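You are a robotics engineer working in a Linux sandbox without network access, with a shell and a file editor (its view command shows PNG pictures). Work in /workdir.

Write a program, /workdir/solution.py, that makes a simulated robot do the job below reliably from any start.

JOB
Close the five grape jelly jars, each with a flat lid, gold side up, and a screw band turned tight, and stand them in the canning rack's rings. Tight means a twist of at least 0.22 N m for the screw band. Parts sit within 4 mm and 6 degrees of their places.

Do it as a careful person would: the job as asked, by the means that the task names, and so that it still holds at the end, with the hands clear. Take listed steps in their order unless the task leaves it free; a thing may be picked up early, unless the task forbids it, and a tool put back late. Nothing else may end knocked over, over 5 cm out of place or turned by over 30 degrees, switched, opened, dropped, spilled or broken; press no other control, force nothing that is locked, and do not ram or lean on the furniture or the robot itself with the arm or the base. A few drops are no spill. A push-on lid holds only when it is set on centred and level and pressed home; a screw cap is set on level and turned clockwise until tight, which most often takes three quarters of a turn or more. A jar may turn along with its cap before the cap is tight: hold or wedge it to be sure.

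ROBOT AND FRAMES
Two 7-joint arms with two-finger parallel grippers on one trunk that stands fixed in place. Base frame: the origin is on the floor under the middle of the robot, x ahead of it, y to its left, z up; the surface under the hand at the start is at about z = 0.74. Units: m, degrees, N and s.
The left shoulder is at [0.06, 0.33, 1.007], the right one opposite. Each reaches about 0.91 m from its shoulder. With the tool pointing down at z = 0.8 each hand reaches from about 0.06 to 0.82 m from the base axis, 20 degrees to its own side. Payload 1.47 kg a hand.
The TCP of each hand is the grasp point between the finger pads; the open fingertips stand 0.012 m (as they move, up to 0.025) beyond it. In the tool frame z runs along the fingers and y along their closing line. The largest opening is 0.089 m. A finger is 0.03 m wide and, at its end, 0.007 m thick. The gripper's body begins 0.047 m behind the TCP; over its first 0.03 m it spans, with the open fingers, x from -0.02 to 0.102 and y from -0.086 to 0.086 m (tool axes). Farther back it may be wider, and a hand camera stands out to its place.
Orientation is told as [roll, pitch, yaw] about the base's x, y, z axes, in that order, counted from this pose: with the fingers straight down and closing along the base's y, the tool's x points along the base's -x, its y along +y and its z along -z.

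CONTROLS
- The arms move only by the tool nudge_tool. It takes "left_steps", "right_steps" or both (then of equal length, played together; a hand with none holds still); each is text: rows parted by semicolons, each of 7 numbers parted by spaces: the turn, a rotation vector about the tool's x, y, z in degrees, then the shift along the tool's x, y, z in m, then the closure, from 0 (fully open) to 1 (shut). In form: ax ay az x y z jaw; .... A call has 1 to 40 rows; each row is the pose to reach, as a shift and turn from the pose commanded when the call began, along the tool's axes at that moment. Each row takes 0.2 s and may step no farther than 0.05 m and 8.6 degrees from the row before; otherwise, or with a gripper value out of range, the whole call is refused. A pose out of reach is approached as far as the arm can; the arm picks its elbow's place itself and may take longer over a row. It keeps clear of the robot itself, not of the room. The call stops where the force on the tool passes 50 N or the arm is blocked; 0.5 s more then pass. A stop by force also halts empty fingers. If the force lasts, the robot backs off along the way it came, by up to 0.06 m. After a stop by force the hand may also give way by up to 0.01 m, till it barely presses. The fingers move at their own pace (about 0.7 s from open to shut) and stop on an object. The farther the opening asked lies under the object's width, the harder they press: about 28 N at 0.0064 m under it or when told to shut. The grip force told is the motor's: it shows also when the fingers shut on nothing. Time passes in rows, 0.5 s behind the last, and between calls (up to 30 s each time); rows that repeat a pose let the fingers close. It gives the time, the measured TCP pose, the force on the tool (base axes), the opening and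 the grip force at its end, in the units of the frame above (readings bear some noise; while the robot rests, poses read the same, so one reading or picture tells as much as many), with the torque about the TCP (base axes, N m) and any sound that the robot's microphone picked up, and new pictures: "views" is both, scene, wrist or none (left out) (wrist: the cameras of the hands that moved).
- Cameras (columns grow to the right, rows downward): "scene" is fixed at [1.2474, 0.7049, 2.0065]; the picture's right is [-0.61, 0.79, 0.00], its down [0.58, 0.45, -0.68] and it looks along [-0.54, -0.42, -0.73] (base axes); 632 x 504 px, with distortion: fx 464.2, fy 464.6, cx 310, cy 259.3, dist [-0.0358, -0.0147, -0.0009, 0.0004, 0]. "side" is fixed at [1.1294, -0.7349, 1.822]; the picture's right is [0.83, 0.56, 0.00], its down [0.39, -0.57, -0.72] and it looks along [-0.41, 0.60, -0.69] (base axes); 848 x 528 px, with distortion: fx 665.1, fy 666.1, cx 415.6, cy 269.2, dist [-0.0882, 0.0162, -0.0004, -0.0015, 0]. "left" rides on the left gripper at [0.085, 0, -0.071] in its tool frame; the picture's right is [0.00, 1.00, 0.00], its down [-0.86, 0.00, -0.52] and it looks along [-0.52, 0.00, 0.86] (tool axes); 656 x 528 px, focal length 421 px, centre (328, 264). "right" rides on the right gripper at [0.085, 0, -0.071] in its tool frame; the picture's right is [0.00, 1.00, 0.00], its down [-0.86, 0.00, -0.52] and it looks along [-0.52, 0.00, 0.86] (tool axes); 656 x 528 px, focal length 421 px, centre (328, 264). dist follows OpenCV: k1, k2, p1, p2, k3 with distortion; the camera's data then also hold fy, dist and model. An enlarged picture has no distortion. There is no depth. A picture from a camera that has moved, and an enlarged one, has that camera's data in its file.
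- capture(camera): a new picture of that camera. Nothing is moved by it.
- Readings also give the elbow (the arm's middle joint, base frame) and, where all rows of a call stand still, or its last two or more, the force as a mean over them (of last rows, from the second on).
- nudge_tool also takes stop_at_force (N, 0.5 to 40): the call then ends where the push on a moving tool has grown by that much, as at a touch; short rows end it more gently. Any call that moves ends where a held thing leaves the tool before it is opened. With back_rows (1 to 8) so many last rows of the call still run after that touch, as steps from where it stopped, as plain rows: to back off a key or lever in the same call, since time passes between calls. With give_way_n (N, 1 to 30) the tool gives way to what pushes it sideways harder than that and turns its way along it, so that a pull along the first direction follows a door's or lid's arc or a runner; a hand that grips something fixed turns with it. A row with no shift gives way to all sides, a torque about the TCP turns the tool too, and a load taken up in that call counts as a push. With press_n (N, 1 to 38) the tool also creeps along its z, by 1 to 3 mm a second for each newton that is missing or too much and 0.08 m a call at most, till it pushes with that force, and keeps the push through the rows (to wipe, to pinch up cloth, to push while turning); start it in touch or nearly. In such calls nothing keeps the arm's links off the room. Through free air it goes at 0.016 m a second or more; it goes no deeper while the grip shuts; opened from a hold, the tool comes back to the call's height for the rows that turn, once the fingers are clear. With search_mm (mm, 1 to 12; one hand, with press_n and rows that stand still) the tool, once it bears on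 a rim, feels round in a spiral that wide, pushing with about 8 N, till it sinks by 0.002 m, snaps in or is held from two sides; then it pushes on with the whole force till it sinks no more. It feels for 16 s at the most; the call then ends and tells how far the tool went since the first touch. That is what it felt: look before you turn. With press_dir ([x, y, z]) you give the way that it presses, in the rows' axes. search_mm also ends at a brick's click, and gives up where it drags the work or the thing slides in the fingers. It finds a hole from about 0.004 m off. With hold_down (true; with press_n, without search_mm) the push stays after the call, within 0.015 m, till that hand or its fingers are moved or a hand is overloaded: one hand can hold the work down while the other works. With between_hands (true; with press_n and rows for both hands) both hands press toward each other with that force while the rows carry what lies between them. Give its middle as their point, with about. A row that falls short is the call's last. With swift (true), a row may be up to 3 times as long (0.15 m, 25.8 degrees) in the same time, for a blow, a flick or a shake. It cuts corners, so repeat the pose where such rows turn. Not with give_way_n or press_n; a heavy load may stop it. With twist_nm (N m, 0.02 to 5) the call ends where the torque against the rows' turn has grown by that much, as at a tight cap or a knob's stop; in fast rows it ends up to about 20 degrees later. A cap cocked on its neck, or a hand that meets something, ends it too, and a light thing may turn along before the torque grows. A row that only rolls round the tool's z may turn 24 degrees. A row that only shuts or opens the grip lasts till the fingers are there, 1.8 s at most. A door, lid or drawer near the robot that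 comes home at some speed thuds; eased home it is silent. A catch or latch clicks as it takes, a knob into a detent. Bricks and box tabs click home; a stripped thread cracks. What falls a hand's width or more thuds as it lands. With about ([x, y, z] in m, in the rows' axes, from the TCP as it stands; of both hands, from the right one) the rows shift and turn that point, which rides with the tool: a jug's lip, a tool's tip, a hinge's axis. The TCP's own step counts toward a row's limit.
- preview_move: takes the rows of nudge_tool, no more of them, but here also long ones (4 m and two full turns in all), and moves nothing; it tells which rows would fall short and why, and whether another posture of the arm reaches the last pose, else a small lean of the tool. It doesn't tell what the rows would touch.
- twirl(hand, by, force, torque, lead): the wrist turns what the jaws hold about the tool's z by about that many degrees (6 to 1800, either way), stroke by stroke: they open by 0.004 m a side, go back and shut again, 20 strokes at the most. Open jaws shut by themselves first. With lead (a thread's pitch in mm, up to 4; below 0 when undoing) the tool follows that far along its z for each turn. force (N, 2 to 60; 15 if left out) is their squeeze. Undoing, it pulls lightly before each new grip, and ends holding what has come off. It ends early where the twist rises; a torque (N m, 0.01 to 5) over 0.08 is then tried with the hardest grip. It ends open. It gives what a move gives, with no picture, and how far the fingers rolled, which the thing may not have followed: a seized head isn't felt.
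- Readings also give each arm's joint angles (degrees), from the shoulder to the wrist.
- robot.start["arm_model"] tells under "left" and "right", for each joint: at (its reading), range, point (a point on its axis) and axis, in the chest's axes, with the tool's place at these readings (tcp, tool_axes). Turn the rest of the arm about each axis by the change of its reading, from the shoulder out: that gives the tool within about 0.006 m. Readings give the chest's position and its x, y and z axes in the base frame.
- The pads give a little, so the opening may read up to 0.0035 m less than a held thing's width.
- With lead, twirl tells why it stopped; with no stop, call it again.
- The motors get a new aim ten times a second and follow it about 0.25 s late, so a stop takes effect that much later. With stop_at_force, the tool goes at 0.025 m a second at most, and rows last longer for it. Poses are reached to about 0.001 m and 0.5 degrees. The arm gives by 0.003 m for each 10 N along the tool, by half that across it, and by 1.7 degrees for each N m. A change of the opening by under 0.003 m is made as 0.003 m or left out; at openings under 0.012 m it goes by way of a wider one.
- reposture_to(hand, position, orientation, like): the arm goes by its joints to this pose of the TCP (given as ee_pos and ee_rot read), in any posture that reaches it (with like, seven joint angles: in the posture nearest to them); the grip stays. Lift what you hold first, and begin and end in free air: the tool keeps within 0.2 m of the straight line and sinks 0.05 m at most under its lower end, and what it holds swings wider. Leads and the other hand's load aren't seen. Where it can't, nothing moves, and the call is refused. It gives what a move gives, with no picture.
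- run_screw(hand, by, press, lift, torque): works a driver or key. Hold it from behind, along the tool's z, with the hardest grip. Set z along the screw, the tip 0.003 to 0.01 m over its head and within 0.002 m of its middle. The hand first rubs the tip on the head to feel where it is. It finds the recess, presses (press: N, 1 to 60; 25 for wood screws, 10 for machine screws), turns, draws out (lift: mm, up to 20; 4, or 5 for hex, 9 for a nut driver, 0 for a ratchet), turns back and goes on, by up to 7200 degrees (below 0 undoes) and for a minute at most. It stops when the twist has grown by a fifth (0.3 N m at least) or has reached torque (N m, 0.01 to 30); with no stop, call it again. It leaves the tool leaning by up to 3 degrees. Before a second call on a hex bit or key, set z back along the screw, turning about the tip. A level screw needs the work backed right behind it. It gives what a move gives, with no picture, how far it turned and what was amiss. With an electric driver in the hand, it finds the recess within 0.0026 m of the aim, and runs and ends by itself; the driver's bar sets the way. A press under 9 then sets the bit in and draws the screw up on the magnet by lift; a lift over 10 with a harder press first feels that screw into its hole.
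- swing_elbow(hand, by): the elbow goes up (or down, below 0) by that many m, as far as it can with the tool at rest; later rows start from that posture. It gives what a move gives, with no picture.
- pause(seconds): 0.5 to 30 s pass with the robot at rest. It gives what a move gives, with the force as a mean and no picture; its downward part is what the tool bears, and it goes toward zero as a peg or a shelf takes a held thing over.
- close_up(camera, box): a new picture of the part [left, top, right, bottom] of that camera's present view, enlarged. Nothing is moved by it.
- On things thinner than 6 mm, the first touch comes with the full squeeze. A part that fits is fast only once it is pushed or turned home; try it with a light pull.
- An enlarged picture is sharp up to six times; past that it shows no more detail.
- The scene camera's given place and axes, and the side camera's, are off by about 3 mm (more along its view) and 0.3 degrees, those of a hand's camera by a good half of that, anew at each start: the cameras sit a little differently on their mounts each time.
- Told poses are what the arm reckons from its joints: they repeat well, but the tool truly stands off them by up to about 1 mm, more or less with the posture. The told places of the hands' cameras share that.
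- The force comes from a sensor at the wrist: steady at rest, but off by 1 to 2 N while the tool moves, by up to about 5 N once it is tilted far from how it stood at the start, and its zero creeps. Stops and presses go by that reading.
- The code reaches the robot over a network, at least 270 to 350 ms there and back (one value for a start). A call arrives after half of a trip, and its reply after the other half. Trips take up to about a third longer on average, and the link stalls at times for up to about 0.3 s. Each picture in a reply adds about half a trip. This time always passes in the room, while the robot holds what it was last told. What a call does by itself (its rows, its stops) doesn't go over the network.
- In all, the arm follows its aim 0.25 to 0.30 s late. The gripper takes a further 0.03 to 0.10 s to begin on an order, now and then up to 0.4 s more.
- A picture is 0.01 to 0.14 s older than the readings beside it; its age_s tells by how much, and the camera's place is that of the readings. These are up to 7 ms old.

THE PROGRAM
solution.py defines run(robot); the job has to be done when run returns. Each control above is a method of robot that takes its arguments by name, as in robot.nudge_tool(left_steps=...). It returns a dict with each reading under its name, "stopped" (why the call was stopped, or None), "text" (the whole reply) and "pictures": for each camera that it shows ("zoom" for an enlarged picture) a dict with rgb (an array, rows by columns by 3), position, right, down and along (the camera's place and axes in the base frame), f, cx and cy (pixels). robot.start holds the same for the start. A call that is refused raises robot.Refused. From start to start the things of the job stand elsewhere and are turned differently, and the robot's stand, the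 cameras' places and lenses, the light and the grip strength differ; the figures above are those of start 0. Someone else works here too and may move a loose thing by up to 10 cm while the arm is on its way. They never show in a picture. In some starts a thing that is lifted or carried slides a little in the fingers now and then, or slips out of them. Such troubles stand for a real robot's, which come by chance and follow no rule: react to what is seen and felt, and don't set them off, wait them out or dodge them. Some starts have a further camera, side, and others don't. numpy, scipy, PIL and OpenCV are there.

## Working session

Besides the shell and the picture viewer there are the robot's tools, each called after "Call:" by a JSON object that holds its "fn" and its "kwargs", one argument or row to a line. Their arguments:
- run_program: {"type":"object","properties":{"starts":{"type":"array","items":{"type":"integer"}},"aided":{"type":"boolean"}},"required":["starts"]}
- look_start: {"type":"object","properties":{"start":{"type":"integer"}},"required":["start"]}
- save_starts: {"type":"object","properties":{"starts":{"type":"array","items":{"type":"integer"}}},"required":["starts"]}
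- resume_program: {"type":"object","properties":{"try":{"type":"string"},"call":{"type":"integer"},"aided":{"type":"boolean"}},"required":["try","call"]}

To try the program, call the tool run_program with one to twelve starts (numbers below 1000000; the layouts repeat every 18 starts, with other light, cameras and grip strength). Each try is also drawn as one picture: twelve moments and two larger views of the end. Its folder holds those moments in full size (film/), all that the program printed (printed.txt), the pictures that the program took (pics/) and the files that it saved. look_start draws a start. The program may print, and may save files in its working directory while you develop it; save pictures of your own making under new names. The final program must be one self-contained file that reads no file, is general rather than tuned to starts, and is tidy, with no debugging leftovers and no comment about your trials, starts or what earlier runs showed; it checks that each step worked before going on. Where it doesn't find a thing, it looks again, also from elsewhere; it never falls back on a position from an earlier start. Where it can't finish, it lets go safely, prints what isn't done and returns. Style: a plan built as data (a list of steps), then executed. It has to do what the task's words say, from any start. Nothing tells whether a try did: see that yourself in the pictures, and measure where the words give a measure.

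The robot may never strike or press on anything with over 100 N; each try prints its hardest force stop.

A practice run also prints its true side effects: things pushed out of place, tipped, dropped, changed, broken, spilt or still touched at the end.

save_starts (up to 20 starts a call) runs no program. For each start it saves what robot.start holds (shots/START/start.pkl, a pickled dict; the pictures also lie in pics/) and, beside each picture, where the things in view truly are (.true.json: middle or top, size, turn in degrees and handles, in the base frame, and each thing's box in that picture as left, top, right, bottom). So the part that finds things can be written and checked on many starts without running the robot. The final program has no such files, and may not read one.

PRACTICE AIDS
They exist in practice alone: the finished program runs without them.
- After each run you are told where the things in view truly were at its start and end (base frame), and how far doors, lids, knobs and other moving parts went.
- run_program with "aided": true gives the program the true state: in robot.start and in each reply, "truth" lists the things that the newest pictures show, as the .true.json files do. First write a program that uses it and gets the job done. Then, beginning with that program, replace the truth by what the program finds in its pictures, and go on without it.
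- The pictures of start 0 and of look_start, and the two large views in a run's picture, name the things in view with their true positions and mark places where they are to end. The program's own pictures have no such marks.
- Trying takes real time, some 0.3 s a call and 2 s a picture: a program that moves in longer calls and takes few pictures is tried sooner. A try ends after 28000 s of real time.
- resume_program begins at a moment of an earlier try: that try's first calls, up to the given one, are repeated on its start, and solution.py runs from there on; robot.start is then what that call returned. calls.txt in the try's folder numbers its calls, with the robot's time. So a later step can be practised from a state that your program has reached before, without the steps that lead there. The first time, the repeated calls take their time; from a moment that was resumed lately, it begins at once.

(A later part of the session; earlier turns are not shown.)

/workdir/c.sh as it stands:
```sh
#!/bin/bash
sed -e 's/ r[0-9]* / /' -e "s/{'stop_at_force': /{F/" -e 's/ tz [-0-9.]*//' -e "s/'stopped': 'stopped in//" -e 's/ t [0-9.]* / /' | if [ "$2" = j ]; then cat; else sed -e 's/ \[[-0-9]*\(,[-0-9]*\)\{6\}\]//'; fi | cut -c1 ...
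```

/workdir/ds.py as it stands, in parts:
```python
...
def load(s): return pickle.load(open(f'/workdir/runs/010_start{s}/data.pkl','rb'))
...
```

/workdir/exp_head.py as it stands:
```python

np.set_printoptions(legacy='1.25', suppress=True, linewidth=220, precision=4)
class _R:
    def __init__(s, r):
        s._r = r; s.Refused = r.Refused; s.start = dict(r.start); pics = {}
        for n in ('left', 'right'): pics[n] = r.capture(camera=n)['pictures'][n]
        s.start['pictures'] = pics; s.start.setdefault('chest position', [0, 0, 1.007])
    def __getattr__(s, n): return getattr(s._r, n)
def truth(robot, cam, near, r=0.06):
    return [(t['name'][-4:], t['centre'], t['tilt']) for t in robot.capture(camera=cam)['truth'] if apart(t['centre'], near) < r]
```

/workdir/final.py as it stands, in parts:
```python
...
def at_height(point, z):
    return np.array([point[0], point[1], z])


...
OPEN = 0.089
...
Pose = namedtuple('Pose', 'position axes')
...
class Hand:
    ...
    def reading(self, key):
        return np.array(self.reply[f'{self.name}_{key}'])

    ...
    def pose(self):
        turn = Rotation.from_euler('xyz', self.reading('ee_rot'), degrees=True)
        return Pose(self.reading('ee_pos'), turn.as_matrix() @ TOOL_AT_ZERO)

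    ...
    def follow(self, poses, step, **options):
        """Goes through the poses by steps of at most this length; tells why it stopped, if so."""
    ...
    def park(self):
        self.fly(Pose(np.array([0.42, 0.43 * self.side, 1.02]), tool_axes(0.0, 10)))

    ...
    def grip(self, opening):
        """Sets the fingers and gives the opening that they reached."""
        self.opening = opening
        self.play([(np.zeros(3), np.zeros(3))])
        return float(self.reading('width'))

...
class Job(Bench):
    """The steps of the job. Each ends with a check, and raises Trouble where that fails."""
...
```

```bash
cd /workdir && cat src/b_vision.py src/c_find.py
```

```text
# ---------------------------------------------------------------------------------- geometry

def unit(vector):
    return vector / np.linalg.norm(vector, axis=-1, keepdims=True)


def toward(heading):
    """Level unit vector for a heading in degrees."""
    angle = np.radians(heading)
    return np.stack([np.cos(angle), np.sin(angle), np.zeros_like(angle)], axis=-1)


def heading_of(vector):
    return np.degrees(np.arctan2(vector[1], vector[0]))


def angle_between(a, b):
    return np.degrees(np.arccos(np.clip(unit(a) @ unit(b), -1, 1)))


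def apart(a, b):
    """Distance between points as seen from above."""
    return np.linalg.norm(np.asarray(a)[..., :2] - np.asarray(b)[..., :2], axis=-1)


def at_height(point, z):
    return np.array([point[0], point[1], z])


def swing(start, end):
    """The shortest rotation that turns one direction into another."""
    axis = np.cross(start, end)
    angle = np.radians(angle_between(start, end))
    return Rotation.from_rotvec(axis / (np.linalg.norm(axis) + 1e-12) * angle).as_matrix()


def tool_axes(heading, tilt=0.0):
    """Tool pointing down, its camera on the side of the heading, its tips leaning that way."""
    lean = Rotation.from_euler('ZY', [heading, -tilt], degrees=True)
    return lean.as_matrix() @ np.diag([1.0, -1.0, -1.0])


# ------------------------------------------------------------------------------------ vision

def tones(rgb):
    """Colours on a scale that makes edges in shade as strong as edges in light."""
    return np.sqrt(rgb + 10)


def purple(rgb):
    red, green, blue = np.moveaxis(rgb, -1, 0)
    return (np.minimum(red, 1.5 * blue) - green) / (red + green + blue + 30)


def gold(rgb):
    red, green, blue = np.moveaxis(rgb, -1, 0)
    return (green - blue) / (red + green + blue + 30)


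def jelly_tones(rgb):
    return 3 * purple(rgb)[..., None]


def lid_tones(rgb):
    return np.dstack([0.1 * tones(rgb), 4 * gold(rgb)])


def edge_field(image, faint):
    """Thin edges as complex numbers: strength from 0 to 1, and twice the normal's angle."""
    image = ndimage.gaussian_filter(image, (1.2, 1.2, 0))
    dy, dx = np.gradient(image, axis=(0, 1))
    tensor = ((dx + 1j * dy) ** 2).sum(axis=2)
    slope = np.sqrt(np.abs(tensor))
    normal = np.sqrt(tensor) / (slope + 1e-9)
    y, x = np.indices(slope.shape, np.float32)
    crest = np.ones(slope.shape, bool)
    for side in (normal, -normal):
        crest &= slope >= cv2.remap(slope, x + side.real, y + side.imag, cv2.INTER_LINEAR)
    return crest * normal ** 2 * slope ** 2 / (slope ** 2 + faint ** 2)


def spread(edges, sigma):
    """Widens thin edges, keeping their height; two channels for the two parts of each number."""
    parts = np.dstack([edges.real, edges.imag]).astype(np.float32)
    return cv2.GaussianBlur(parts, (0, 0), sigma) * np.float32(sigma * np.sqrt(2 * np.pi))


class View:
    """A picture from a hand's camera, with that camera's mounting error taken out."""

    def __init__(self, picture, mount):
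        self.rgb = picture['rgb'].astype(np.float32)
        told = np.array([picture['right'], picture['down'], picture['along']])
        self.told_axes = Rotation.from_matrix(told).as_matrix()
        self.origin = np.array(picture['position']) + mount[:3] @ self.told_axes
        self.axes = Rotation.from_rotvec(mount[3:]).as_matrix() @ self.told_axes
        self.focal = picture['f']
        self.middle = np.array([picture['cx'], picture['cy']]) - 0.5

    def project(self, points):
        local = (points - self.origin) @ self.axes.T
        return self.middle + self.focal * local[..., :2] / np.maximum(local[..., 2:], 0.01)

    def shows(self, points):
        pixels = self.project(points)
        return np.all((pixels >= 0) & (pixels <= np.array(self.rgb.shape[1::-1]) - 1), axis=-1)

    def sample(self, image, points, border=cv2.BORDER_CONSTANT):
        pixels = self.project(points).astype(np.float32)
        return cv2.remap(image, pixels, None, cv2.INTER_LINEAR, borderMode=border)

    def pixels_per_metre(self, point):
        return self.focal / ((point - self.origin) @ self.axes[2])


@dataclass(frozen=True)
class Shape:
    """A round part as circles (radius, height over its top, where each can be seen)."""
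    circles: tuple
    radius: float
    height: float
    least_score: float
    doubt: float = 0.0
    channels: object = tones

    def outline(self, eye):
        """Points and tangents of the edges that show from the eye, all in the part's frame."""
        spokes = toward(np.arange(0, 360, 6.0))
        points, tangents = [], []
        for radius, height, seen in self.circles:
            ring = radius * spokes + height * UP
            sight = eye - ring
            if seen == 'top':
                keep = np.ones(len(ring), bool)
            elif seen == 'wall':
                keep = (sight * spokes).sum(axis=1) > 0
            else:
                window_radius, window_height = seen
                crossing = ring + sight * (window_height - height) / sight[:, 2:]
                keep = apart(crossing, UP) < window_radius
            points.append(ring[keep])
            tangents.append(np.cross(UP, spokes[keep]))
        return np.concatenate(points), np.concatenate(tangents)


FLANGE = (0.0253, 0.0)
JELLY = (0.0255, -0.0065)
MOUTH = (0.0258, 0.0)
BAND_EDGES = ((*FLANGE, 'top'), (0.0303, 0.0, 'top'), (0.0315, -0.0011, 'top'))
BAND_WALL = ((0.0317, -0.0127, 'wall'), (0.0324, -0.0146, 'wall'))
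JAR = Shape(((*JELLY, MOUTH), (*MOUTH, JELLY)), 0.032, 0.096, 0.45, 0.0, jelly_tones)
LID = Shape(((0.0298, -0.002, 'top'),), 0.030, 0.004, 0.5, 0.12, lid_tones)
LIDDED_JAR = Shape(LID.circles, 0.032, 0.098, 0.5, 0.12, lid_tones)
BAND = Shape(BAND_EDGES + BAND_WALL + ((0.0309, -0.017, FLANGE),), 0.033, 0.0175, 0.58)
CLOSED_JAR = Shape(BAND_EDGES + BAND_WALL, 0.033, 0.1, 0.58)
FALLEN_JAR = Shape(CLOSED_JAR.circles, 0.032, 0.1, 0.45)

Fit = namedtuple('Fit', 'top axis score', defaults=(UP, 0.0))


def lean_of(part):
    return angle_between(part.axis, UP)


class Evidence:
    """Tells how well outlines lie on the edges of a view, coarsely and finely."""

    def __init__(self, view, channels, near, widths):
        self.view = view
        edges = edge_field(channels(view.rgb), faint=0.09)
        scale = view.pixels_per_metre(near)
        self.maps = [spread(edges, max(width * scale, 0.9)) for width in widths]

    def directions(self, points, tangents):
        along = self.view.project(points + 1e-4 * tangents) - self.view.project(points)
        normal = -(unit(along) @ [1, 1j]) ** 2
        return np.stack([normal.real, normal.imag], axis=-1)

    def rate(self, level, outlines, directions):
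        match = (self.view.sample(self.maps[level], outlines) * directions).sum(axis=-1)
        return np.tanh(1.5 * match).mean(axis=-1)


def evolve(rate, crowd, rng, gather):
    """Differential evolution, which roams widely or gathers round the best; best ones first."""
    ratings = rate(crowd)
    for _ in range(22 if gather else 120):
        a, b = rng.integers(len(crowd), size=(2, len(crowd)))
        leaders = rng.choice(np.argsort(-ratings)[:len(crowd) // 5], len(crowd))
        stride = rng.uniform(0.1, 0.9, (len(crowd), 1)) ** 2
        trials = crowd + stride * (crowd[a] - crowd[b] + gather * (crowd[leaders] - crowd))
        tried = rate(trials)
        crowd = np.where((tried > ratings)[:, None], trials, crowd)
        ratings = np.maximum(tried, ratings)
    order = np.argsort(-ratings)
    return crowd[order], ratings[order]


def search(evidence, shape, guess, play, lean, rng):
    """A round part's top and axis, this near a guess (m across and along it; degrees)."""
    frame = swing(UP, guess.axis)
    limits = np.array([play[0], play[0], play[1], np.radians(lean), np.radians(lean)])

    def poses(crowd):
        turn = Rotation.from_rotvec(np.c_[crowd[:, 3:], np.zeros(len(crowd))])
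        return guess.top + crowd[:, :3] @ frame.T, frame @ turn.as_matrix()

    crowd = rng.uniform(-1, 1, (3000, 5)) * limits
    best = np.zeros((1, 5))
    for level, size in enumerate((200, 120, 60)):
        (centre,), (turn,) = poses(best)
        points, tangents = shape.outline((evidence.view.origin - centre) @ turn)
        directions = evidence.directions(centre + points @ turn.T, tangents @ turn.T)

        def rate(crowd):
            centres, turns = poses(crowd)
            outlines = centres[:, None] + points @ turns.transpose(0, 2, 1)
            excess = np.maximum(np.abs(crowd) / limits - 1, 0).sum(axis=1)
            leaning = np.linalg.norm(crowd[:, 3:], axis=1)
            return evidence.rate(level, outlines, directions) - excess - 0.08 * leaning

        if level:
            jitter = rng.normal(size=(1000, 5)) * np.minimum(limits, [5e-4, 5e-4, 1e-3, .03, .03])
            crowd = np.r_[crowd, rng.choice(crowd, 1000) + jitter / level]
        crowd, ratings = evolve(rate, crowd[np.argsort(-rate(crowd))[:size]], rng, level > 0)
        best = crowd[:1]
    (centre,), (turn,) = poses(best)
    return Fit(centre, turn[:, 2], ratings[0])


def fit_part(view, shape, guess, lean=17.0):
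    """A round part's place near a guess. Without a lean, its height and axis are taken as known."""
    rng = np.random.default_rng(0)
    evidence = Evidence(view, shape.channels, guess.top, (0.0007, 0.0004, 0.0002))

    expected = search(evidence, shape, guess, (0.012, 0.003), 1.0, rng)
    if not lean:
        return expected
    near = search(evidence, shape, guess, (0.005, 0.005), 7.0, rng)
    wide = search(evidence, shape, guess, (0.012, 0.018), lean, rng)
    free = max(near, wide, key=lambda fit: fit.score)
    return free if free.score > expected.score + shape.doubt else expected


class Plan:
    """A view redrawn as seen from straight above on a level plane, in cells of a millimetre."""
    CELL = 0.001

    def __init__(self, view, z, x_range=(0.3, 1.0), y_range=(-0.55, 0.8)):
        x, y = np.meshgrid(np.arange(*x_range, self.CELL), np.arange(*y_range, self.CELL))
        points = np.dstack([x, y, np.full_like(x, z)])
        shown = view.shows(points)
        box = np.ix_(shown.any(axis=1), shown.any(axis=0))
        self.points, self.shown = points[box], shown[box]
        self.rgb = view.sample(view.rgb, self.points, cv2.BORDER_REPLICATE)

    def offsets(self, radius):
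        reach = int(radius / self.CELL) + 3
        y, x = np.mgrid[-reach:reach + 1, -reach:reach + 1] * self.CELL
        return x + 1j * y

    def edges(self):
        return edge_field(tones(self.rgb), faint=0.12) * self.shown

    def ring_match(self, edges, radius, slack=0.001):
        """For each cell, the share of a circle round it that runs along edges."""
        offsets = self.offsets(radius + 2 * slack)
        ring = np.exp(-0.5 * ((np.abs(offsets) - radius) / slack) ** 2)
        kernel = ring * np.exp(-2j * np.angle(offsets)) * self.CELL / (2 * np.pi * radius)
        return fftconvolve(edges, kernel, mode='same').real

    def mean_within(self, values, inner, outer):
        distance = np.abs(self.offsets(outer))
        kernel = (distance >= inner) & (distance <= outer)
        return fftconvolve(values * self.shown, kernel / kernel.sum(), mode='same')

    def peaks(self, rating, least):
        """The places that are rated best in their surroundings, the very best first."""
        tops = (rating == ndimage.maximum_filter(rating, 71)) & (rating > least)
        fits = [Fit(point, UP, score) for point, score in zip(self.points[tops], rating[tops])]
        return sorted(fits, key=lambda fit: -fit.score)


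def spot_jars(view):
    """Open jars, by the purple disc of their jelly."""
    plan = Plan(view, MAT_Z + JAR.height + JELLY[1])
    jelly = (purple(plan.rgb) > 0.16).astype(float)
    rating = plan.mean_within(jelly, 0, 0.024) - 0.6 * plan.mean_within(jelly, 0.028, 0.034)
    return [fit._replace(top=fit.top - JELLY[1] * UP) for fit in plan.peaks(rating, 0.55)]


def golden_disc(plan):
    """For each cell, whether a lid-sized disc round it is gold."""
    tint = gold(plan.rgb)
    inside, rim, around = (plan.mean_within(tint, *span)
                           for span in ((0, 0.028), (0.026, 0.03), (0.032, 0.036)))
    return (inside > around + 0.04) | (rim > 0.1)


def flange(plan, edges):
    """For each cell, how well both edges of a band's flange run round it."""
    return np.minimum(plan.ring_match(edges, FLANGE[0]), plan.ring_match(edges, 0.0312))


def spot_lids(view):
    """Lids, by their round outline and their gold."""
    plan = Plan(view, LID_REST_Z)
    return plan.peaks(plan.ring_match(plan.edges(), LID.radius) * golden_disc(plan), 0.42)


def spot_bands(view):
    """Bands, by the two edges of their grey flange."""
    plan = Plan(view, MAT_Z + BAND.height)
    over_jelly = plan.mean_within(purple(plan.rgb), 0, 0.02) > 0.05
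    return plan.peaks(flange(plan, plan.edges()) * ~golden_disc(plan) * ~over_jelly, 0.42)


def spot_covered_jars(view):
    """Jars with a lid on, with or without a band."""
    plan = Plan(view, TABLE_Z + CLOSED_JAR.height + 0.003)
    edges = plan.edges()
    rating = np.maximum(flange(plan, edges), plan.ring_match(edges, LID.radius))
    tint = gold(plan.rgb)
    golden = plan.mean_within(tint, 0, 0.022) > plan.mean_within(tint, 0.034, 0.042) + 0.015
    return plan.peaks(rating * golden, 0.45)


def in_sight(view, points, balls):
    """Which points the view shows past the balls, given as rows of x, y, z and radius."""
    rays = points - view.origin
    centres = balls[:, :3] - view.origin
    depth = unit(rays) @ centres.T
    covered = (centres ** 2).sum(axis=1) - depth ** 2 < balls[:, 3] ** 2
    nearer = depth < np.linalg.norm(rays, axis=1, keepdims=True)
    return view.shows(points) & ~(covered & nearer).any(axis=1)


def spot_fallen_jars(view, balls):
    """The middles and the directions of jars on their sides, by long patches of purple."""
    plan = Plan(view, TABLE_Z + FALLEN_JAR.radius)
    jelly = (purple(plan.rgb) > 0.12) & plan.shown
    beyond = plan.points[jelly] + 0.04 * unit(plan.points[jelly] - view.origin)
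    jelly[jelly] = in_sight(view, beyond, balls)
    jelly = ndimage.grey_closing(ndimage.binary_opening(jelly, iterations=2), 41)
    patches, count = ndimage.label(jelly)
    clouds = [plan.points[patches == label] for label in range(1, count + 1)]
    return [(cloud.mean(axis=0), np.linalg.eigh(np.cov(cloud.T))[1][:, -1])
            for cloud in clouds if len(cloud) > 1800]


@dataclass(frozen=True)
class Rack:
    """The canning rack: the middle of its foot, and the heading of its first ring."""
    centre: np.ndarray
    heading: float
    score: float = 0.0

    RADIUS = 0.112
    RING_HEIGHT = 0.031
    FLOOR_HEIGHT = 0.004

    def ring(self, index):
        """Where the foot of a jar stands in a ring."""
        return self.centre + 0.075 * toward(self.heading + 72.0 * index) + self.FLOOR_HEIGHT * UP

    def numbered_like(self, earlier):
        """This rack, or the earlier one's turn where the two differ only by whole rings."""
        turn = (self.heading - earlier.heading + 36) % 72 - 36
        return Rack(self.centre, earlier.heading + turn, self.score)

    def handles(self):
        bearings = self.heading + np.array([80.0, 90.0, 100.0, -80.0, -90.0, -100.0])
        return self.centre + 0.12 * toward(bearings) + 0.063 * UP

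    def wires(self):
        """Points along the wires, and the wires' directions there."""
        circles = [(at_height(self.ring(k), self.centre[2] + self.RING_HEIGHT), 0.0354)
                   for k in range(5)]
        circles += [(self.centre + 0.002 * UP, radius) for radius in (0.04, self.RADIUS)]
        spokes = toward(self.heading + np.arange(0, 360, 5.0))
        points = [middle + radius * spokes for middle, radius in circles]
        tangents = [np.cross(UP, spokes)] * len(circles)
        first, across = toward(self.heading), toward(self.heading + 90.0)
        for offset, direction in [(0.02 * k * first, across) for k in range(-5, 6)] + [(0, first)]:
            steps = np.linspace(-1, 1, 14)[:, None] * np.sqrt(0.108 ** 2 - np.sum(offset ** 2))
            points.append(self.centre + offset + steps * direction + 0.003 * UP)
            tangents.append(np.tile(direction, (14, 1)))
        return np.concatenate(points), np.concatenate(tangents)


def fit_rack(view, guess, balls, evidence=None):
    """The rack's place and turn, searched for near a guess."""
    rng = np.random.default_rng(0)
    evidence = evidence or Evidence(view, tones, guess.centre, (0.0025, 0.0013))
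    points, tangents = guess.wires()
    seen = in_sight(view, points, balls)
    if seen.sum() < 60:
        return Rack(guess.centre, guess.heading)
    points, directions = points[seen], evidence.directions(points[seen], tangents[seen])
    limits = np.array([0.007, 0.007, 0.004, np.radians(4)])
    crowd = rng.uniform(-1, 1, (1500, 4)) * limits
    for level, size in enumerate((100, 50)):
        def rate(crowd):
            turns = Rotation.from_rotvec(crowd[:, 3:] * UP).as_matrix()
            wires = (points - guess.centre) @ turns.transpose(0, 2, 1) + guess.centre
            excess = np.maximum(np.abs(crowd) / limits - 1, 0).sum(axis=1)
            return evidence.rate(level, wires + crowd[:, None, :3], directions) - excess

        crowd = np.r_[crowd, rng.choice(crowd, 300) + rng.normal(size=(300, 4)) * limits / 8]
        crowd, ratings = evolve(rate, crowd[np.argsort(-rate(crowd))[:size]], rng, True)
    return Rack(guess.centre + crowd[0, :3], guess.heading + np.degrees(crowd[0, 3]), ratings[0])


def spot_rack(view, balls):
    """The rack, wherever it stands in the view: first its round foot, then its turn."""
    plan = Plan(view, TABLE_Z + 0.002)
    feet = plan.peaks(plan.ring_match(plan.edges(), Rack.RADIUS, slack=0.0015), 0.1)
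    best = Rack(np.zeros(3), 0.0)
    for foot in feet[:3]:
        centre = at_height(foot.top, TABLE_Z)
        evidence = Evidence(view, tones, centre, (0.0025, 0.0013))

        def rate(rack):
            points, tangents = rack.wires()
            return evidence.rate(0, points[None], evidence.directions(points, tangents))[0]

        rough = max((Rack(centre, heading) for heading in np.arange(0, 180, 2.0)), key=rate)
        for heading in rough.heading + np.arange(0, 360, 36.0):
            best = max(best, fit_rack(view, Rack(centre, heading), balls, evidence),
                       key=lambda rack: rack.score)
        if best.score > RACK_FOUND:
            break
    return best


def bare_table(view, rack):
    """Points on the table round the rack, and how far each is from any edge or thing."""
    plan = Plan(view, TABLE_Z)
    shades = tones(plan.rgb)
    slope = np.linalg.norm([ndimage.gaussian_gradient_magnitude(channel, 1.2)
                            for channel in np.moveaxis(shades, -1, 0)], axis=0)
    distance = apart(plan.points, rack.centre)
    beside_rack = (distance > 0.118) & (distance < 0.135) & plan.shown
    wood = np.median(shades[beside_rack].mean(axis=-1))
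    plain = (slope < 0.035 * wood) & (shades.mean(axis=-1) > 0.55 * wood) & plan.shown
    plain = ndimage.binary_erosion(plain, iterations=2)
    patches, _ = ndimage.label(plain)
    in_front = plain & beside_rack & (plan.points[..., 0] < rack.centre[0])
    table = plain & (patches == np.bincount(patches[in_front], minlength=1).argmax())
    return plan.points, (ndimage.distance_transform_edt(table) + 2) * Plan.CELL
```

```bash
cd /workdir && for s in 0 6 8 14; do echo "=== $s"; grep -E "TRUTH|TROUBLE|FAULT|RECOVER" runs/027_start$s/log.txt | cut -c1-260 | head -12; done; echo; grep -n -B6 -A14 "did not reach its aim" runs/027_start3/log.txt | head -60 | ./c.sh 200 j
```

```text
=== 0
== FAULT before stand jar 1 in the rack call 146
   FAULT loosen in row 3 of 18
!!!! TROUBLE 157 something slipped in the left hand
   TRUTH after loosening [(' lid', [0.604, 0.056, 0.773], 89), (' jar', [0.565, 0.083, 0.772], 89), ('band', [0.6, 0.059, 0.773], 89)]
== RECOVER call 158 stage 5
!!!! TROUBLE 201 the closed jar is not to be seen
== RECOVER call 201 stage 5
!!!! TROUBLE 239 the closed jar is not to be seen
== RECOVER call 239 stage 5
!!!! TROUBLE 273 the closed jar is not to be seen
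== RECOVER call 273 stage 5
!!!! TROUBLE 309 the closed jar is not to be seen
=== 6
== FAULT before set a band on jar 1 call 88
   FAULT slide [0.006, 0, 0] 10
== FAULT before stand jar 1 in the rack call 145
   FAULT loosen in row 5 of 17
!!!! TROUBLE 156 something slipped in the left hand
   TRUTH after loosening [(' lid', [0.354, 0.161, 0.771], 90), (' jar', [0.401, 0.151, 0.771], 90), (' jar', [0.699, 0.574, 0.793], 15), ('band', [0.359, 0.16, 0.77], 90)]
== RECOVER call 157 stage 5
!!!! TROUBLE 206 the closed jar is not to be seen
== RECOVER call 206 stage 5
!!!! TROUBLE 256 the closed jar is not to be seen
== RECOVER call 256 stage 5
!!!! TROUBLE 302 the closed jar is not to be seen
=== 8
!!!! TROUBLE 50 something slipped in the left hand
== RECOVER call 50 stage 0
== FAULT before stand jar 1 in the rack call 170
   FAULT loosen in row 6 of 17
!!!! TROUBLE 181 something slipped in the left hand
   TRUTH after loosening [(' lid', [0.355, 0.236, 0.771], 90), (' jar', [0.4, 0.22, 0.772], 90), ('band', [0.36, 0.234, 0.772], 90)]
== RECOVER call 182 stage 5
!!!! TROUBLE 227 the closed jar is not to be seen
== RECOVER call 227 stage 5
!!!! TROUBLE 273 the closed jar is not to be seen
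== RECOVER call 273 stage 5
!!!! TROUBLE 315 the closed jar is not to be seen
=== 14
== FAULT before stand jar 1 in the rack call 149
   FAULT loosen in row 10 of 18
!!!! TROUBLE 160 something slipped in the left hand
   TRUTH after loosening []
== RECOVER call 161 stage 5
== FAULT before stand jar 2 in the rack call 307
   FAULT loosen in row 19 of 24
!!!! TROUBLE 318 something slipped in the left hand
   TRUTH after loosening [(' jar', [0.805, 0.136, 0.772], 89), (' lid', [0.848, 0.116, 0.773], 89), ('band', [0.844, 0.118, 0.773], 89)]
== RECOVER call 319 stage 5
!!!! TROUBLE 356 the closed jar is not to be seen
== RECOVER call 356 stage 5

475-438 nudge l 2  [0.784,0.1222,0.8643] [0.3,39.6,-135.9] [0.5,0.0,-4.1] w 0.0645 20.9 [176,-86,-88,58,-127,98,94] {' the arm can': 'row 1 (row 1: joint 1 at its end (1 is at the shoulder); short by 
476-439 nudge l 2  [0.7845,0.1219,0.8632] [0.4,39.1,-135.9] [0.4,0.0,-4.0] w 0.0645 20.5 [176,-86,-88,57,-127,97,93] {' the arm can': 'row 2 (row 2: joint 1 at its end (1 is at the shoulder); short by
477-440 nudge l 2  [0.7853,0.1225,0.8606] [0.4,39.1,-135.9] [0.5,0.0,-3.7] w 0.0645 20.5 [176,-86,-88,57,-127,97,93] 
478-441 nudge l 30 {F3.0} [0.7854,0.1219,0.8275] [0.4,38.6,-136.3] [0.3,-0.3,-2.6] w 0.0645 20.9 [175,-90,-87,58,-130,96,94] { row 26 (left hand): the force on the tool changed by as much as was asked
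479-442 nudge l 1  [0.7856,0.1221,0.8277] [0.5,38.6,-136.2] [0.5,-0.1,0.0] w 0.0789 0.0 [175,-90,-87,58,-130,96,94] 
480-443 nudge l 4  [0.7854,0.1235,0.8585] [0.6,38.7,-135.8] [0.4,-0.7,0.0] w 0.0789 0.2 [175,-85,-90,57,-124,96,94] {' the arm can': 'row 2 (row 2: joint 1 at its end (1 is at the shoulder); short by 
481:!!!! TROUBLE 443 the left hand did not reach its aim
482-== RECOVER call 443 stage 5
483-444 nudge l 1  [0.7854,0.1235,0.858] [0.6,38.7,-135.8] [0.3,-0.1,0.0] w 0.0888 0.1 [175,-85,-90,57,-125,96,94] 
484-445 nudge l 8  [0.7852,0.124,0.8764] [0.6,38.7,-135.8] [0.6,0.1,-0.3] w 0.0888 0.1 [176,-84,-89,57,-124,97,93] {' the arm can': 'row 2 (row 2: joint 1 at its end (1 is at the shoulder); short by 0
485-!!!! TROUBLE 445 the left hand does not come up
486-== RECOVER call 445 stage 5
487-446 nudge l 1  [0.7851,0.1241,0.8762] [0.6,38.7,-135.8] [0.6,-0.1,-0.3] w 0.0888 0.0 [176,-84,-89,57,-124,97,93] 
488-447 nudge l 7  [0.7843,0.1258,0.8907] [0.7,38.7,-135.7] [1.0,-0.2,-0.1] w 0.0888 0.0 [176,-82,-89,57,-123,98,92] {' the arm can': 'row 1 (row 1: joint 1 at its end (1 is at the shoulder); short by
489-!!!! TROUBLE 447 the left hand does not come up
490-== RECOVER call 447 stage 5
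491-448 nudge l 1  [0.7844,0.1254,0.8907] [0.8,38.8,-135.7] [0.6,-0.1,0.0] w 0.0888 0.0 [175,-82,-89,57,-123,98,92] 
492-449 nudge l 6  [0.7838,0.1264,0.9018] [0.8,38.7,-135.7] [0.8,-0.1,-0.1] w 0.0888 0.1 [175,-82,-89,57,-123,98,92] {' the arm can': 'row 1 (row 1: joint 1 at its end (1 is at the shoulder); short by
493-!!!! TROUBLE 449 the left hand does not come up
494-== RECOVER call 449 stage 5
495-450 nudge l 1  [0.7839,0.1263,0.9016] [0.8,38.8,-135.7] [0.7,-0.2,-0.1] w 0.0888 0.0 [175,-82,-89,57,-123,98,92] 
```

```bash
cd /workdir && sed -n 440,476p runs/027_start3/log.txt | ./c.sh 190 j; echo; grep -n -E "survey|TRUTH" runs/027_start6/log.txt | head -8 | cut -c1-250; grep END runs/027_start6/log.txt | grep jar
```

```text
   rack 408 [0.7369 0.1778 0.739 ] 94.3 score 0.84 moved [0.1 0.  0.1] ERR [-2.1  0.8 -1. ] 0.3
409 nudge l 9  [0.483,0.1181,0.8984] [0.0,40.3,153.2] [0.6,0.2,0.2] w 0.0888 0.1 [40,-5,-11,157,11,-12,-9] 
   fit 410 band [0.4729 0.1098 0.8222] tilt 9.2 score 0.1 moved [-10.5  -7.1 -17.8] ERR [-19.8 -66.5 -17.2] 0
!!!! TROUBLE 410 a part is not where it was seen
== RECOVER call 410 stage 5
411 nudge l 1  [0.4832,0.1184,0.8988] [0.1,40.3,153.2] [0.7,0.6,0.3] w 0.0888 0.1 [40,-5,-11,157,10,-12,-9] 
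412 nudge l 6  [0.4827,0.1178,0.9705] [0.1,40.3,153.2] [1.0,0.8,-0.2] w 0.0888 0.0 [21,-18,7,153,12,4,-9] 
413 repos l 1  [0.4206,0.4297,1.0199] [0.2,10.1,-179.9] [0.3,0.5,0.1] w 0.0888 0.1 [-4,-28,-11,137,-3,61,-13] 
414 nudge 1  [0.4202,-0.4291,1.0202] [-0.1,10.1,180.0] [0.5,-0.1,-0.4] w 0.0888 0.1 [-3,-29,-12,137,-4,61,-12] r2 
415 repos 1  [0.4202,-0.4291,1.0202] [-0.1,10.1,180.0] [0.5,-0.1,-0.4] w 0.0888 0.1 [-3,-29,-12,137,-4,61,-12] r2 
416 repos l 1  [0.6769,0.1784,0.9897] [-0.3,30.9,180.0] [0.8,0.4,0.1] w 0.0888 0.1 [-13,15,31,108,-30,32,36] 
   rack 417 [0.7366 0.1775 0.7387] 94.4 score 0.84 moved [-0.3 -0.3 -0.4] ERR [-2.4  0.5 -1.3] 0.4
418 repos l 1  [0.4343,0.1197,1.1693] [0.1,30.8,-179.8] [0.9,0.3,0.1] w 0.0888 0.2 [1,-32,27,121,0,61,27] 
420 nudge l 11  [0.4839,0.117,0.9114] [0.0,10.0,153.1] [0.8,0.5,0.0] w 0.0888 0.0 [6,-2,21,132,1,40,-1] 
   fit 421 band [0.4954 0.1288 0.837 ] tilt 10.2 score 0.14 moved [12.  12.  -9.5] ERR [  2.6 -46.3  -2.4] 0
   fit 421 lid [0.4946 0.1136 0.8333] tilt 0.2 score 0.1 moved [11.2 -3.2 -2.7] ERR [  0.6 -62.4  -4.7] 0
   fit 421 jar [0.4821 0.1239 0.8224] tilt 0.5 score 0.07 moved [ -1.3   7.  -13.6] ERR [-11.5 -52.2 -13.6] 0
422 nudge l 5  [0.4912,0.1764,0.9112] [-0.1,10.2,160.2] [0.7,0.5,0.0] w 0.0888 0.0 [3,-5,17,135,2,40,-2] 
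   fit 423 band [0.493  0.1764 0.8392] tilt 0.1 score 0.79 moved [ 2.   0.4 -7.3] ERR [-1.1  0.4 -0.3] 0
424 nudge l 5  [0.4908,0.1759,0.9698] [-0.1,10.2,160.2] [0.7,0.5,0.1] w 0.0888 0.0 [3,-10,16,130,4,50,-3] 
425 repos l 1  [0.4197,0.4307,1.02] [-0.1,10.0,-179.8] [0.8,0.4,0.0] w 0.0888 0.0 [-3,-29,-12,137,-4,61,-12] 
   recovered stage 5 Fit(top=array([0.49295279, 0.17641919, 0.83518764]), axis=array([0.00229315, 0.00034803, 0.99999731]), score=0.0)
== stand jar 2 in the rack call 425 real 2440 in calls 2337
426 repos l 1  [0.6763,0.1774,0.9898] [-0.1,31.0,179.9] [0.6,0.2,0.3] w 0.0888 0.0 [-13,15,31,108,-29,32,36] 
   rack 427 [0.7371 0.1779 0.739 ] 94.1 score 0.84 moved [0.5 0.3 0.4] ERR [-1.9  0.9 -1. ] 0.1
428 nudge l 8  [0.493,0.1762,0.8996] [0.0,39.8,-169.6] [0.7,0.2,0.3] w 0.0888 0.0 [-13,-10,34,148,-69,15,96] 
   fit 429 band [0.4932 0.1772 0.8392] tilt 0.1 score 0.87 moved [0.3 0.8 0. ] ERR [-0.8  1.2 -0.3] 0
430 nudge l 12  [0.494,0.1773,0.8756] [-0.2,40.0,130.4] [0.7,0.2,0.1] w 0.0801 0.0 [97,-34,-96,151,-53,1,-4] 
431 nudge l 12 {F6} [0.4927,0.1766,0.822] [0.5,40.1,130.8] [1.1,0.0,0.3] w 0.0801 0.0 [121,-28,-123,151,-49,-14,-8] 
432 nudge l 1  [0.4927,0.1769,0.8221] [0.3,40.1,130.8] [1.1,0.8,0.4] w 0.0648 20.6 [121,-28,-123,151,-49,-14,-8] 
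433 nudge l 12  [0.4931,0.1768,0.8368] [0.2,40.1,130.7] [0.9,0.2,-4.0] w 0.0648 20.2 [114,-28,-115,151,-52,-10,-6] 
434 nudge l 28 {F3.2} [0.7833,0.1213,0.8682] [0.2,40.1,-136.4] [0.6,0.1,-3.9] w 0.0645 20.7 [175,-85,-88,59,-127,98,93] 
   rack 435 [0.7379 0.1783 0.7383] 94.4 score 0.87 moved [ 0.8  0.4 -0.7] ERR [-1.1  1.3 -1.7] 0.4
   fit 436 band [0.7829 0.1219 0.8853] tilt 1.3 score 0.63 moved [-0.5  0.5  0. ] ERR [-1.   1.  -0.2] 0
437 nudge l 3  [0.7838,0.1218,0.8658] [0.3,39.6,-135.9] [0.6,0.2,-4.2] w 0.0645 20.6 [176,-86,-88,58,-127,98,94] {' the arm can': 'row 2 (row 2: joint 1 at its end (1 is at the shoulder); sh
438 nudge l 2  [0.784,0.1222,0.8643] [0.3,39.6,-135.9] [0.5,0.0,-4.1] w 0.0645 20.9 [176,-86,-88,58,-127,98,94] {' the arm can': 'row 1 (row 1: joint 1 at its end (1 is at the shoulder); sho
439 nudge l 2  [0.7845,0.1219,0.8632] [0.4,39.1,-135.9] [0.4,0.0,-4.0] w 0.0645 20.5 [176,-86,-88,57,-127,97,93] {' the arm can': 'row 2 (row 2: joint 1 at its end (1 is at the shoulder); sh

7:   survey 4 ('lid', [(619, -181), (619, -92), (619, -2), (700, -137), (700, -47)]) ('band', [(457, -1), (537, -137), (457, -181), (537, -47), (457, -91)])
11:   survey 7 ('jar', [(496, 373), (559, 469), (640, 379), (459, 498), (706, 570)])
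48:   survey 40 ('jar', [(495, 370), (640, 378), (558, 469), (457, 497), (708, 571)])
69:   survey 61 ('lid', [(620, -184), (620, -95), (701, -140), (620, -5), (701, -50)]) ('band', [(459, -184), (539, -140), (459, -5), (459, -94), (539, -50)])
174:   TRUTH after loosening [(' lid', [0.354, 0.161, 0.771], 90), (' jar', [0.401, 0.151, 0.771], 90), (' jar', [0.699, 0.574, 0.793], 15), ('band', [0.359, 0.16, 0.77], 90)]
END grape jelly jar [0.458, 0.497, 0.796] -15.0 0
END grape jelly jar [0.401, 0.151, 0.771] -102.0 90
END grape jelly jar [0.56, 0.47, 0.796] -90.0 0
END grape jelly jar [0.699, 0.574, 0.793] -52.0 15
END grape jelly jar [0.642, 0.379, 0.796] -102.0 0
```

```bash
cd /workdir && cat > jl.py <<'E'
import re,sys,glob
import numpy as np
for d in sorted(glob.glob('runs/%s_start*'%sys.argv[1])):
    J={'l':[],'r':[]}
    for l in open(d+'/log.txt'):
        m=re.match(r'(\d+) (\w+) ([lr]) .* \[(-?\d+(?:,-?\d+){6})\] r',l)
        if m: J[m[3]].append([int(m[1])]+[int(v) for v in m[4].split(',')])
    a=np.array(J['l']); print(d[5:], 'L min',a[:,1:].min(0),'max',a[:,1:].max(0))
E
python3 jl.py 024; python3 jl.py 027; python3 - <<'E'
import pickle,glob
s=pickle.load(open(sorted(glob.glob('/workdir/shots/*/start.pkl'))[0],'rb'))
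print(s['arm_model']['left'])
E
```

```text
024_start18 L min [ -18  -33  -21   52  -20    9 -101] max [ 60  52  26 138  19  83  96]
024_start19 L min [ -17  -29  -18   43  -24    9 -101] max [ 65  54  25 141  18  87  97]
024_start20 L min [-19 -29 -27  49 -30  13 -97] max [ 75  52  41 140  23  84 100]
024_start21 L min [ -16  -33  -21   44  -18    9 -101] max [ 60  54  26 138  19  87  96]
024_start22 L min [-22 -29 -31  42 -32  -7 -98] max [ 65  61  30 142  26  88  92]
024_start23 L min [ -16  -33  -22   45  -20    9 -101] max [ 61  51  27 138  20  87  95]
024_start24 L min [ -18  -34  -23   50  -25    4 -103] max [ 55  52  26 149  15  82 101]
024_start25 L min [-19 -33 -29  44 -23   7 -96] max [ 69  57  44 144  24  83  93]
024_start26 L min [-27 -34 -24  62 -28  11 -98] max [ 72  46  50 142  21  81 110]
024_start27 L min [-31 -29 -32  41 -52 -49 -98] max [ 64  72  57 154  26  90  88]
024_start28 L min [-16 -29 -28  26 -23  10 -99] max [ 68  61  26 138  23  86  93]
024_start29 L min [ -22  -29  -28   42  -25    8 -101] max [ 61  58  32 138  22  85  92]
027_start0 L min [ -16  -44  -60   66  -63    9 -163] max [ 64  50  65 156  57  70 167]
027_start1 L min [  -6  -38  -53   44  -27    8 -170] max [ 96  53  28 140 114  87  98]
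027_start10 L min [-16 -29 -26  54 -23   9 -99] max [ 67  50  30 144  22  71  93]
027_start13 L min [ -37  -37  -30   48  -35    7 -100] max [ 65  57  49 150  22  86  92]
027_start14 L min [-21 -38 -43  48 -29 -46 -99] max [ 66  60  37 143  22  84 104]
027_start16 L min [  -9  -43  -13   68  -24    7 -103] max [ 55  41  28 147  16  77 101]
027_start2 L min [-28 -40 -28  54 -30  14 -96] max [ 74  49  49 140  23  76  98]
027_start3 L min [ -14  -90 -123   56 -130  -14 -101] max [176  54  41 157  20  99  96]
027_start5 L min [ -12  -33  -21   54  -19    8 -101] max [ 60  50  27 139  19  79  96]
027_start6 L min [  -4  -52  -91   50  -46    6 -104] max [121  54  44 148  15  83 174]
027_start8 L min [-15 -46 -24  50 -24  10 -99] max [ 72  53  44 145  21  78  93]
027_start9 L min [-55 -30 -32  48 -30  12 -98] max [ 65  60  47 140  73 111  88]
{'at': [71.6, -23.4, -59.31, 113.46, -20.39, 79.69, -161.63], 'range': [[-175.0, 175.0], [-116.0, 118.0], [-175.0, 175.0], [-3.0, 181.0], [-175.0, 175.0], [-95.0, 178.0], [-175.0, 175.0]], 'point': [[0.06, 0.33, 0.0], [0.06, 0.33, 0.0], [0.0233, 0.4404, 0.2689], [0.0739, 0.4313, 0.2796], [0.4146, 0.347, 0.2896], [0.4146, 0.347, 0.2896], [0.4868, 0.3233, 0.1925]], 'axis': [[0.0, 0.0, -1.0], [0.9489, 0.3157, 0.0], [0.1253, -0.3768, -0.9178], [0.2351, 0.91, -0.3415], [-0.9341, 0.3087, 0.1795], [0.314, 0.9494, 0.0013], [0.0002, -0.0015, 1.0]], 'slides': [False, False, False, False, False, False, False], 'tcp': [0.4867, 0.3235, 0.0427], 'tool_axes': [[-1.0, -0.0011, 0.0002], [-0.0011, 1.0, 0.0015], [-0.0002, 0.0015, -1.0]]}
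```

```bash
cd /workdir && ls shots/6/pics 2>/dev/null | head; python3 - <<'E'
import json,glob
for s in (6,24):
    for f in glob.glob('/workdir/shots/%d/pics/*scene.true.json'%s)+glob.glob('/workdir/shots/%d/*scene.true.json'%s):
        T=json.load(open(f)); T=T if isinstance(T,list) else T.get('things',T)
        for t in T:
            if 'lid' not in t['name'] and 'band' not in t['name']: print(s,t['name'],t['centre'],t.get('tilt'),t.get('size'))
E
ls runs/027_start6 | grep -v fit_ | head -20; cat runs/027_start6/printed.txt | head -20; grep -n "survey" runs/024_start24/log.txt | grep jar | cut -c1-200
```

```text
000_left.json
000_left.png
000_left.true.json
000_right.json
000_right.png
000_right.true.json
000_scene.json
000_scene.png
000_scene.true.json
000_side.json
6 canning rack [0.627, 0.188, 0.771] 0 [0.249, 0.226, 0.062]
6 grape jelly jar [0.458, 0.497, 0.796] 0 [0.064, 0.064, 0.096]
6 grape jelly jar [0.496, 0.371, 0.796] 0 [0.064, 0.064, 0.096]
6 grape jelly jar [0.56, 0.47, 0.796] 0 [0.064, 0.064, 0.096]
6 grape jelly jar [0.699, 0.574, 0.793] 15 [0.064, 0.064, 0.096]
6 grape jelly jar [0.642, 0.379, 0.796] 0 [0.064, 0.064, 0.096]
calls.txt
film
film.png
log.txt
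pics
printed.txt
solution.py
Setback at "stand jar 1 in the rack": something slipped in the left hand
Setback at "stand jar 1 in the rack": the closed jar is not to be seen
Setback at "stand jar 1 in the rack": the closed jar is not to be seen
Setback at "stand jar 1 in the rack": the closed jar is not to be seen
Setback at "stand jar 1 in the rack": the closed jar is not to be seen
Setback at "stand jar 1 in the rack": the closed jar is not to be seen
Setback at "stand jar 1 in the rack": the closed jar is not to be seen
Setback at "stand jar 1 in the rack": the closed jar is not to be seen
Not done: stand jar 1 in the rack; bring jar 2 to the work place; lay a lid on jar 2; centre the lid of jar 2; set a band on jar 2; tighten the band of jar 2; stand jar 2 in the rack; take the hands clear
calls 502 clock 1344.9 real 2723
10:   survey 7 ('jar', [(639, 379), (558, 469), (457, 497), (494, 372), (705, 572)])
47:   survey 40 ('jar', [(558, 469), (640, 378), (495, 370), (457, 496), (707, 572)])
177:   survey 165 ('jar', [(640, 378), (559, 469), (457, 496), (708, 573)])
308:   survey 291 ('jar', [(558, 469), (457, 496), (708, 572)])
444:   survey 422 ('jar', [(458, 497), (707, 572)])
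577:   survey 550 ('jar', [(706, 572)])
```

```bash
cd /workdir && sed -n 496,512p runs/027_start3/log.txt | ./c.sh 130 j; cat > x5.py <<'E'

def run(robot):
    r = _R(robot); job = Job(r); h = job.left
    def show(tag): print(tag, h.pose.position.round(3), h.reading('joint angles').round(), h.reading('elbow'), h.reply.get('stopped'), h.reply['text'][-160:].replace('\n', ' ') if tag.startswith('sw') else '')
    h.grip(OPEN); show('start')
    for by in (0.03, 0.05, 0.1):
        h.reply = r.swing_elbow(hand='left', by=by); show('swing %s' % by)
    h.follow([Pose(at_height(h.pose.position, 0.97), h.pose.axes)], 0.02); show('rise')
    h.park(); show('park')
E
(cat final.py exp_head.py x5.py) > solution.py; sed -n 440,445p runs/027_start3/calls.txt | cut -c1-150
```

```text
451 nudge l 6  [0.7838,0.1267,0.9112] [0.8,38.8,-135.7] [0.7,-0.7,0.0] w 0.0888 0.0 [176,-81,-88,57,-122,99,91] {' the arm can': '
!!!! TROUBLE 451 the left hand does not come up
== RECOVER call 451 stage 5
452 nudge l 1  [0.7839,0.1275,0.9111] [0.8,38.8,-135.7] [0.4,-0.3,-0.1] w 0.0888 0.1 [175,-81,-88,57,-122,99,91] 
453 nudge l 5  [0.7836,0.1286,0.921] [1.4,38.8,-135.4] [0.6,-0.1,0.3] w 0.0888 0.0 [175,-80,-88,57,-122,99,91] {' the arm can': 'r
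!!!! TROUBLE 453 the left hand does not come up
== RECOVER call 453 stage 5
454 nudge l 1  [0.7837,0.1287,0.9211] [1.4,38.8,-135.3] [0.6,0.0,0.2] w 0.0888 0.0 [175,-80,-88,57,-122,99,91] 
455 nudge l 5  [0.7829,0.1293,0.9286] [1.4,38.8,-135.3] [0.7,0.1,-0.1] w 0.0888 0.1 [175,-79,-88,57,-121,99,91] {' the arm can': '
!!!! TROUBLE 455 the left hand does not come up
456 nudge l 1  [0.783,0.1292,0.9288] [1.4,38.8,-135.3] [0.7,0.0,-0.1] w 0.0888 0.1 [175,-79,-88,57,-121,99,91] 
457 nudge l 5  [0.7832,0.1304,0.9371] [1.4,38.8,-135.3] [0.6,0.2,0.0] w 0.0888 0.0 [175,-77,-90,56,-119,98,91] {' the arm can': 'r
458 repos l 1  [0.4197,0.4298,1.0192] [0.2,10.0,-180.0] [0.8,0.2,0.1] w 0.0888 0.0 [-3,-29,-12,137,-4,61,-13] 
459 nudge 1  [0.4202,-0.4295,1.0202] [-0.1,10.1,180.0] [0.3,0.1,0.0] w 0.0888 0.0 [-3,-29,-12,137,-4,61,-12] r2 
460 repos 1  [0.4202,-0.4295,1.0202] [-0.1,10.1,180.0] [0.2,0.0,0.0] w 0.0888 0.1 [-3,-29,-12,137,-4,61,-12] r1 
END canning rack [0.739, 0.177, 0.771] 4.0 0
END grape jelly jar [0.609, 0.573, 0.796] -51.0 0
440 1045.4 s nudge_tool
441 1051.5 s nudge_tool
442 1052.8 s nudge_tool
443 1054.1 s nudge_tool
444 1055.3 s nudge_tool
445 1056.6 s nudge_tool
```

Call:
{"fn": "resume_program", "kwargs": {
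  "try": "027_start3",
  "call": 442,
  "aided": true
}}

```text
start 3: the program crashed; ended at 1061 s after 8 calls; force stops 0; side effects: none; picture: runs/028_start3/film.png
truly, at the start (base frame, m): canning rack middle [0.661, 0.201, 0.771], turned 4.0 degrees; grape jelly jar middle [0.609, 0.573, 0.796], turned -51.0 degrees; flat lid middle [0.67, -0.005, 0.758], turned -90.0 degrees; grape jelly jar middle [0.532, 0.39, 0.796], turned -81.0 degrees; flat lid middle [0.67, -0.095, 0.758], turned -90.0 degrees; grape jelly jar middle [0.61, 0.47, 0.796], turned -90.0 degrees; flat lid middle [0.67, -0.185, 0.758], turned -90.0 degrees; grape jelly jar middle [0.73, 0.482, 0.796], turned -14.0 degrees; flat lid middle [0.751, -0.05, 0.758], turned -90.0 degrees; grape jelly jar middle [0.709, 0.384, 0.796], turned -115.0 degrees; flat lid middle [0.751, -0.14, 0.758], turned -90.0 degrees; screw band middle [0.508, -0.005, 0.757], turned -90.0 degrees; screw band middle [0.508, -0.095, 0.757], turned -90.0 degrees; screw band middle [0.508, -0.185, 0.757], turned -90.0 degrees; screw band middle [0.588, -0.05, 0.757], turned -90.0 degrees; screw band middle [0.588, -0.14, 0.757], turned -90.0 degrees
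truly, at the end (base frame, m): canning rack middle [0.739, 0.177, 0.771], turned 4.0 degrees; grape jelly jar middle [0.609, 0.573, 0.796], turned -51.0 degrees; flat lid middle [0.809, 0.205, 0.841], turned -48.0 degrees; grape jelly jar middle [0.809, 0.206, 0.793], turned -94.0 degrees; flat lid middle [0.787, 0.121, 0.841], turned 73.0 degrees; grape jelly jar middle [0.61, 0.47, 0.796], turned -90.0 degrees; flat lid middle [0.67, -0.185, 0.758], turned -90.0 degrees; grape jelly jar middle [0.73, 0.482, 0.796], turned -14.0 degrees; flat lid middle [0.751, -0.05, 0.758], turned -90.0 degrees; grape jelly jar middle [0.786, 0.121, 0.793], turned -65.0 degrees; flat lid middle [0.751, -0.14, 0.758], turned -90.0 degrees; screw band middle [0.809, 0.206, 0.836], turned -160.0 degrees; screw band middle [0.508, -0.095, 0.757], turned -90.0 degrees; screw band middle [0.508, -0.185, 0.757], turned -90.0 degrees; screw band middle [0.786, 0.121, 0.836], turned 53.0 degrees; screw band middle [0.588, -0.14, 0.757], turned -90.0 degrees
start [0.786 0.122 0.828] [ 175.  -90.  -87.   58. -130.   96.   94.] [0.356  0.3021 1.0099] None 
swing 0.03 [0.786 0.122 0.828] [ 175.  -90.  -87.   58. -130.   96.   94.] [0.356  0.3021 1.0099] None .6, 61.2, -12.5] right_elbow: [-0.0361, -0.336, 1.2891] chest position: [0.0001, 0.0001, 1.0069] chest axes: [[1.0, 0.0, 0.0], [0.0, 1.0, 0.0], [0.0, 0.0, 1.0]]
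swing 0.05 [0.786 0.122 0.828] [ 175.  -90.  -87.   58. -130.   96.   94.] [0.356  0.3021 1.0099] None .6, 61.2, -12.5] right_elbow: [-0.0361, -0.336, 1.2891] chest position: [0.0001, 0.0001, 1.0069] chest axes: [[1.0, 0.0, 0.0], [0.0, 1.0, 0.0], [0.0, 0.0, 1.0]]
swing 0.1 [0.786 0.122 0.828] [ 175.  -90.  -87.   58. -130.   96.   94.] [0.356  0.3021 1.0099] None .6, 61.2, -12.5] right_elbow: [-0.0361, -0.336, 1.2891] chest position: [0.0001, 0.0001, 1.0069] chest axes: [[1.0, 0.0, 0.0], [0.0, 1.0, 0.0], [0.0, 0.0, 1.0]]
rise [0.785 0.123 0.856] [ 175.  -86.  -89.   58. -125.   96.   94.] [0.355 0.302 1.03 ] None 
Traceback (most recent call last):
  File "solution.py", line 1581, in run
    h.park(); show('park')
    ~~~~~~^^
  File "solution.py", line 672, in park
    self.fly(Pose(np.array([0.42, 0.43 * self.side, 1.02]), tool_axes(0.0, 10)))
    ~~~~~~~~^^^^^^^^^^^^^^^^^^^^^^^^^^^^^^^^^^^^^^^^^^^^^^^^^^^^^^^^^^^^^^^^^^^^
  File "solution.py", line 668, in fly
    raise Trouble(f'the {self.name} hand does not come up')
<run_path>.Trouble: the left hand does not come up
```

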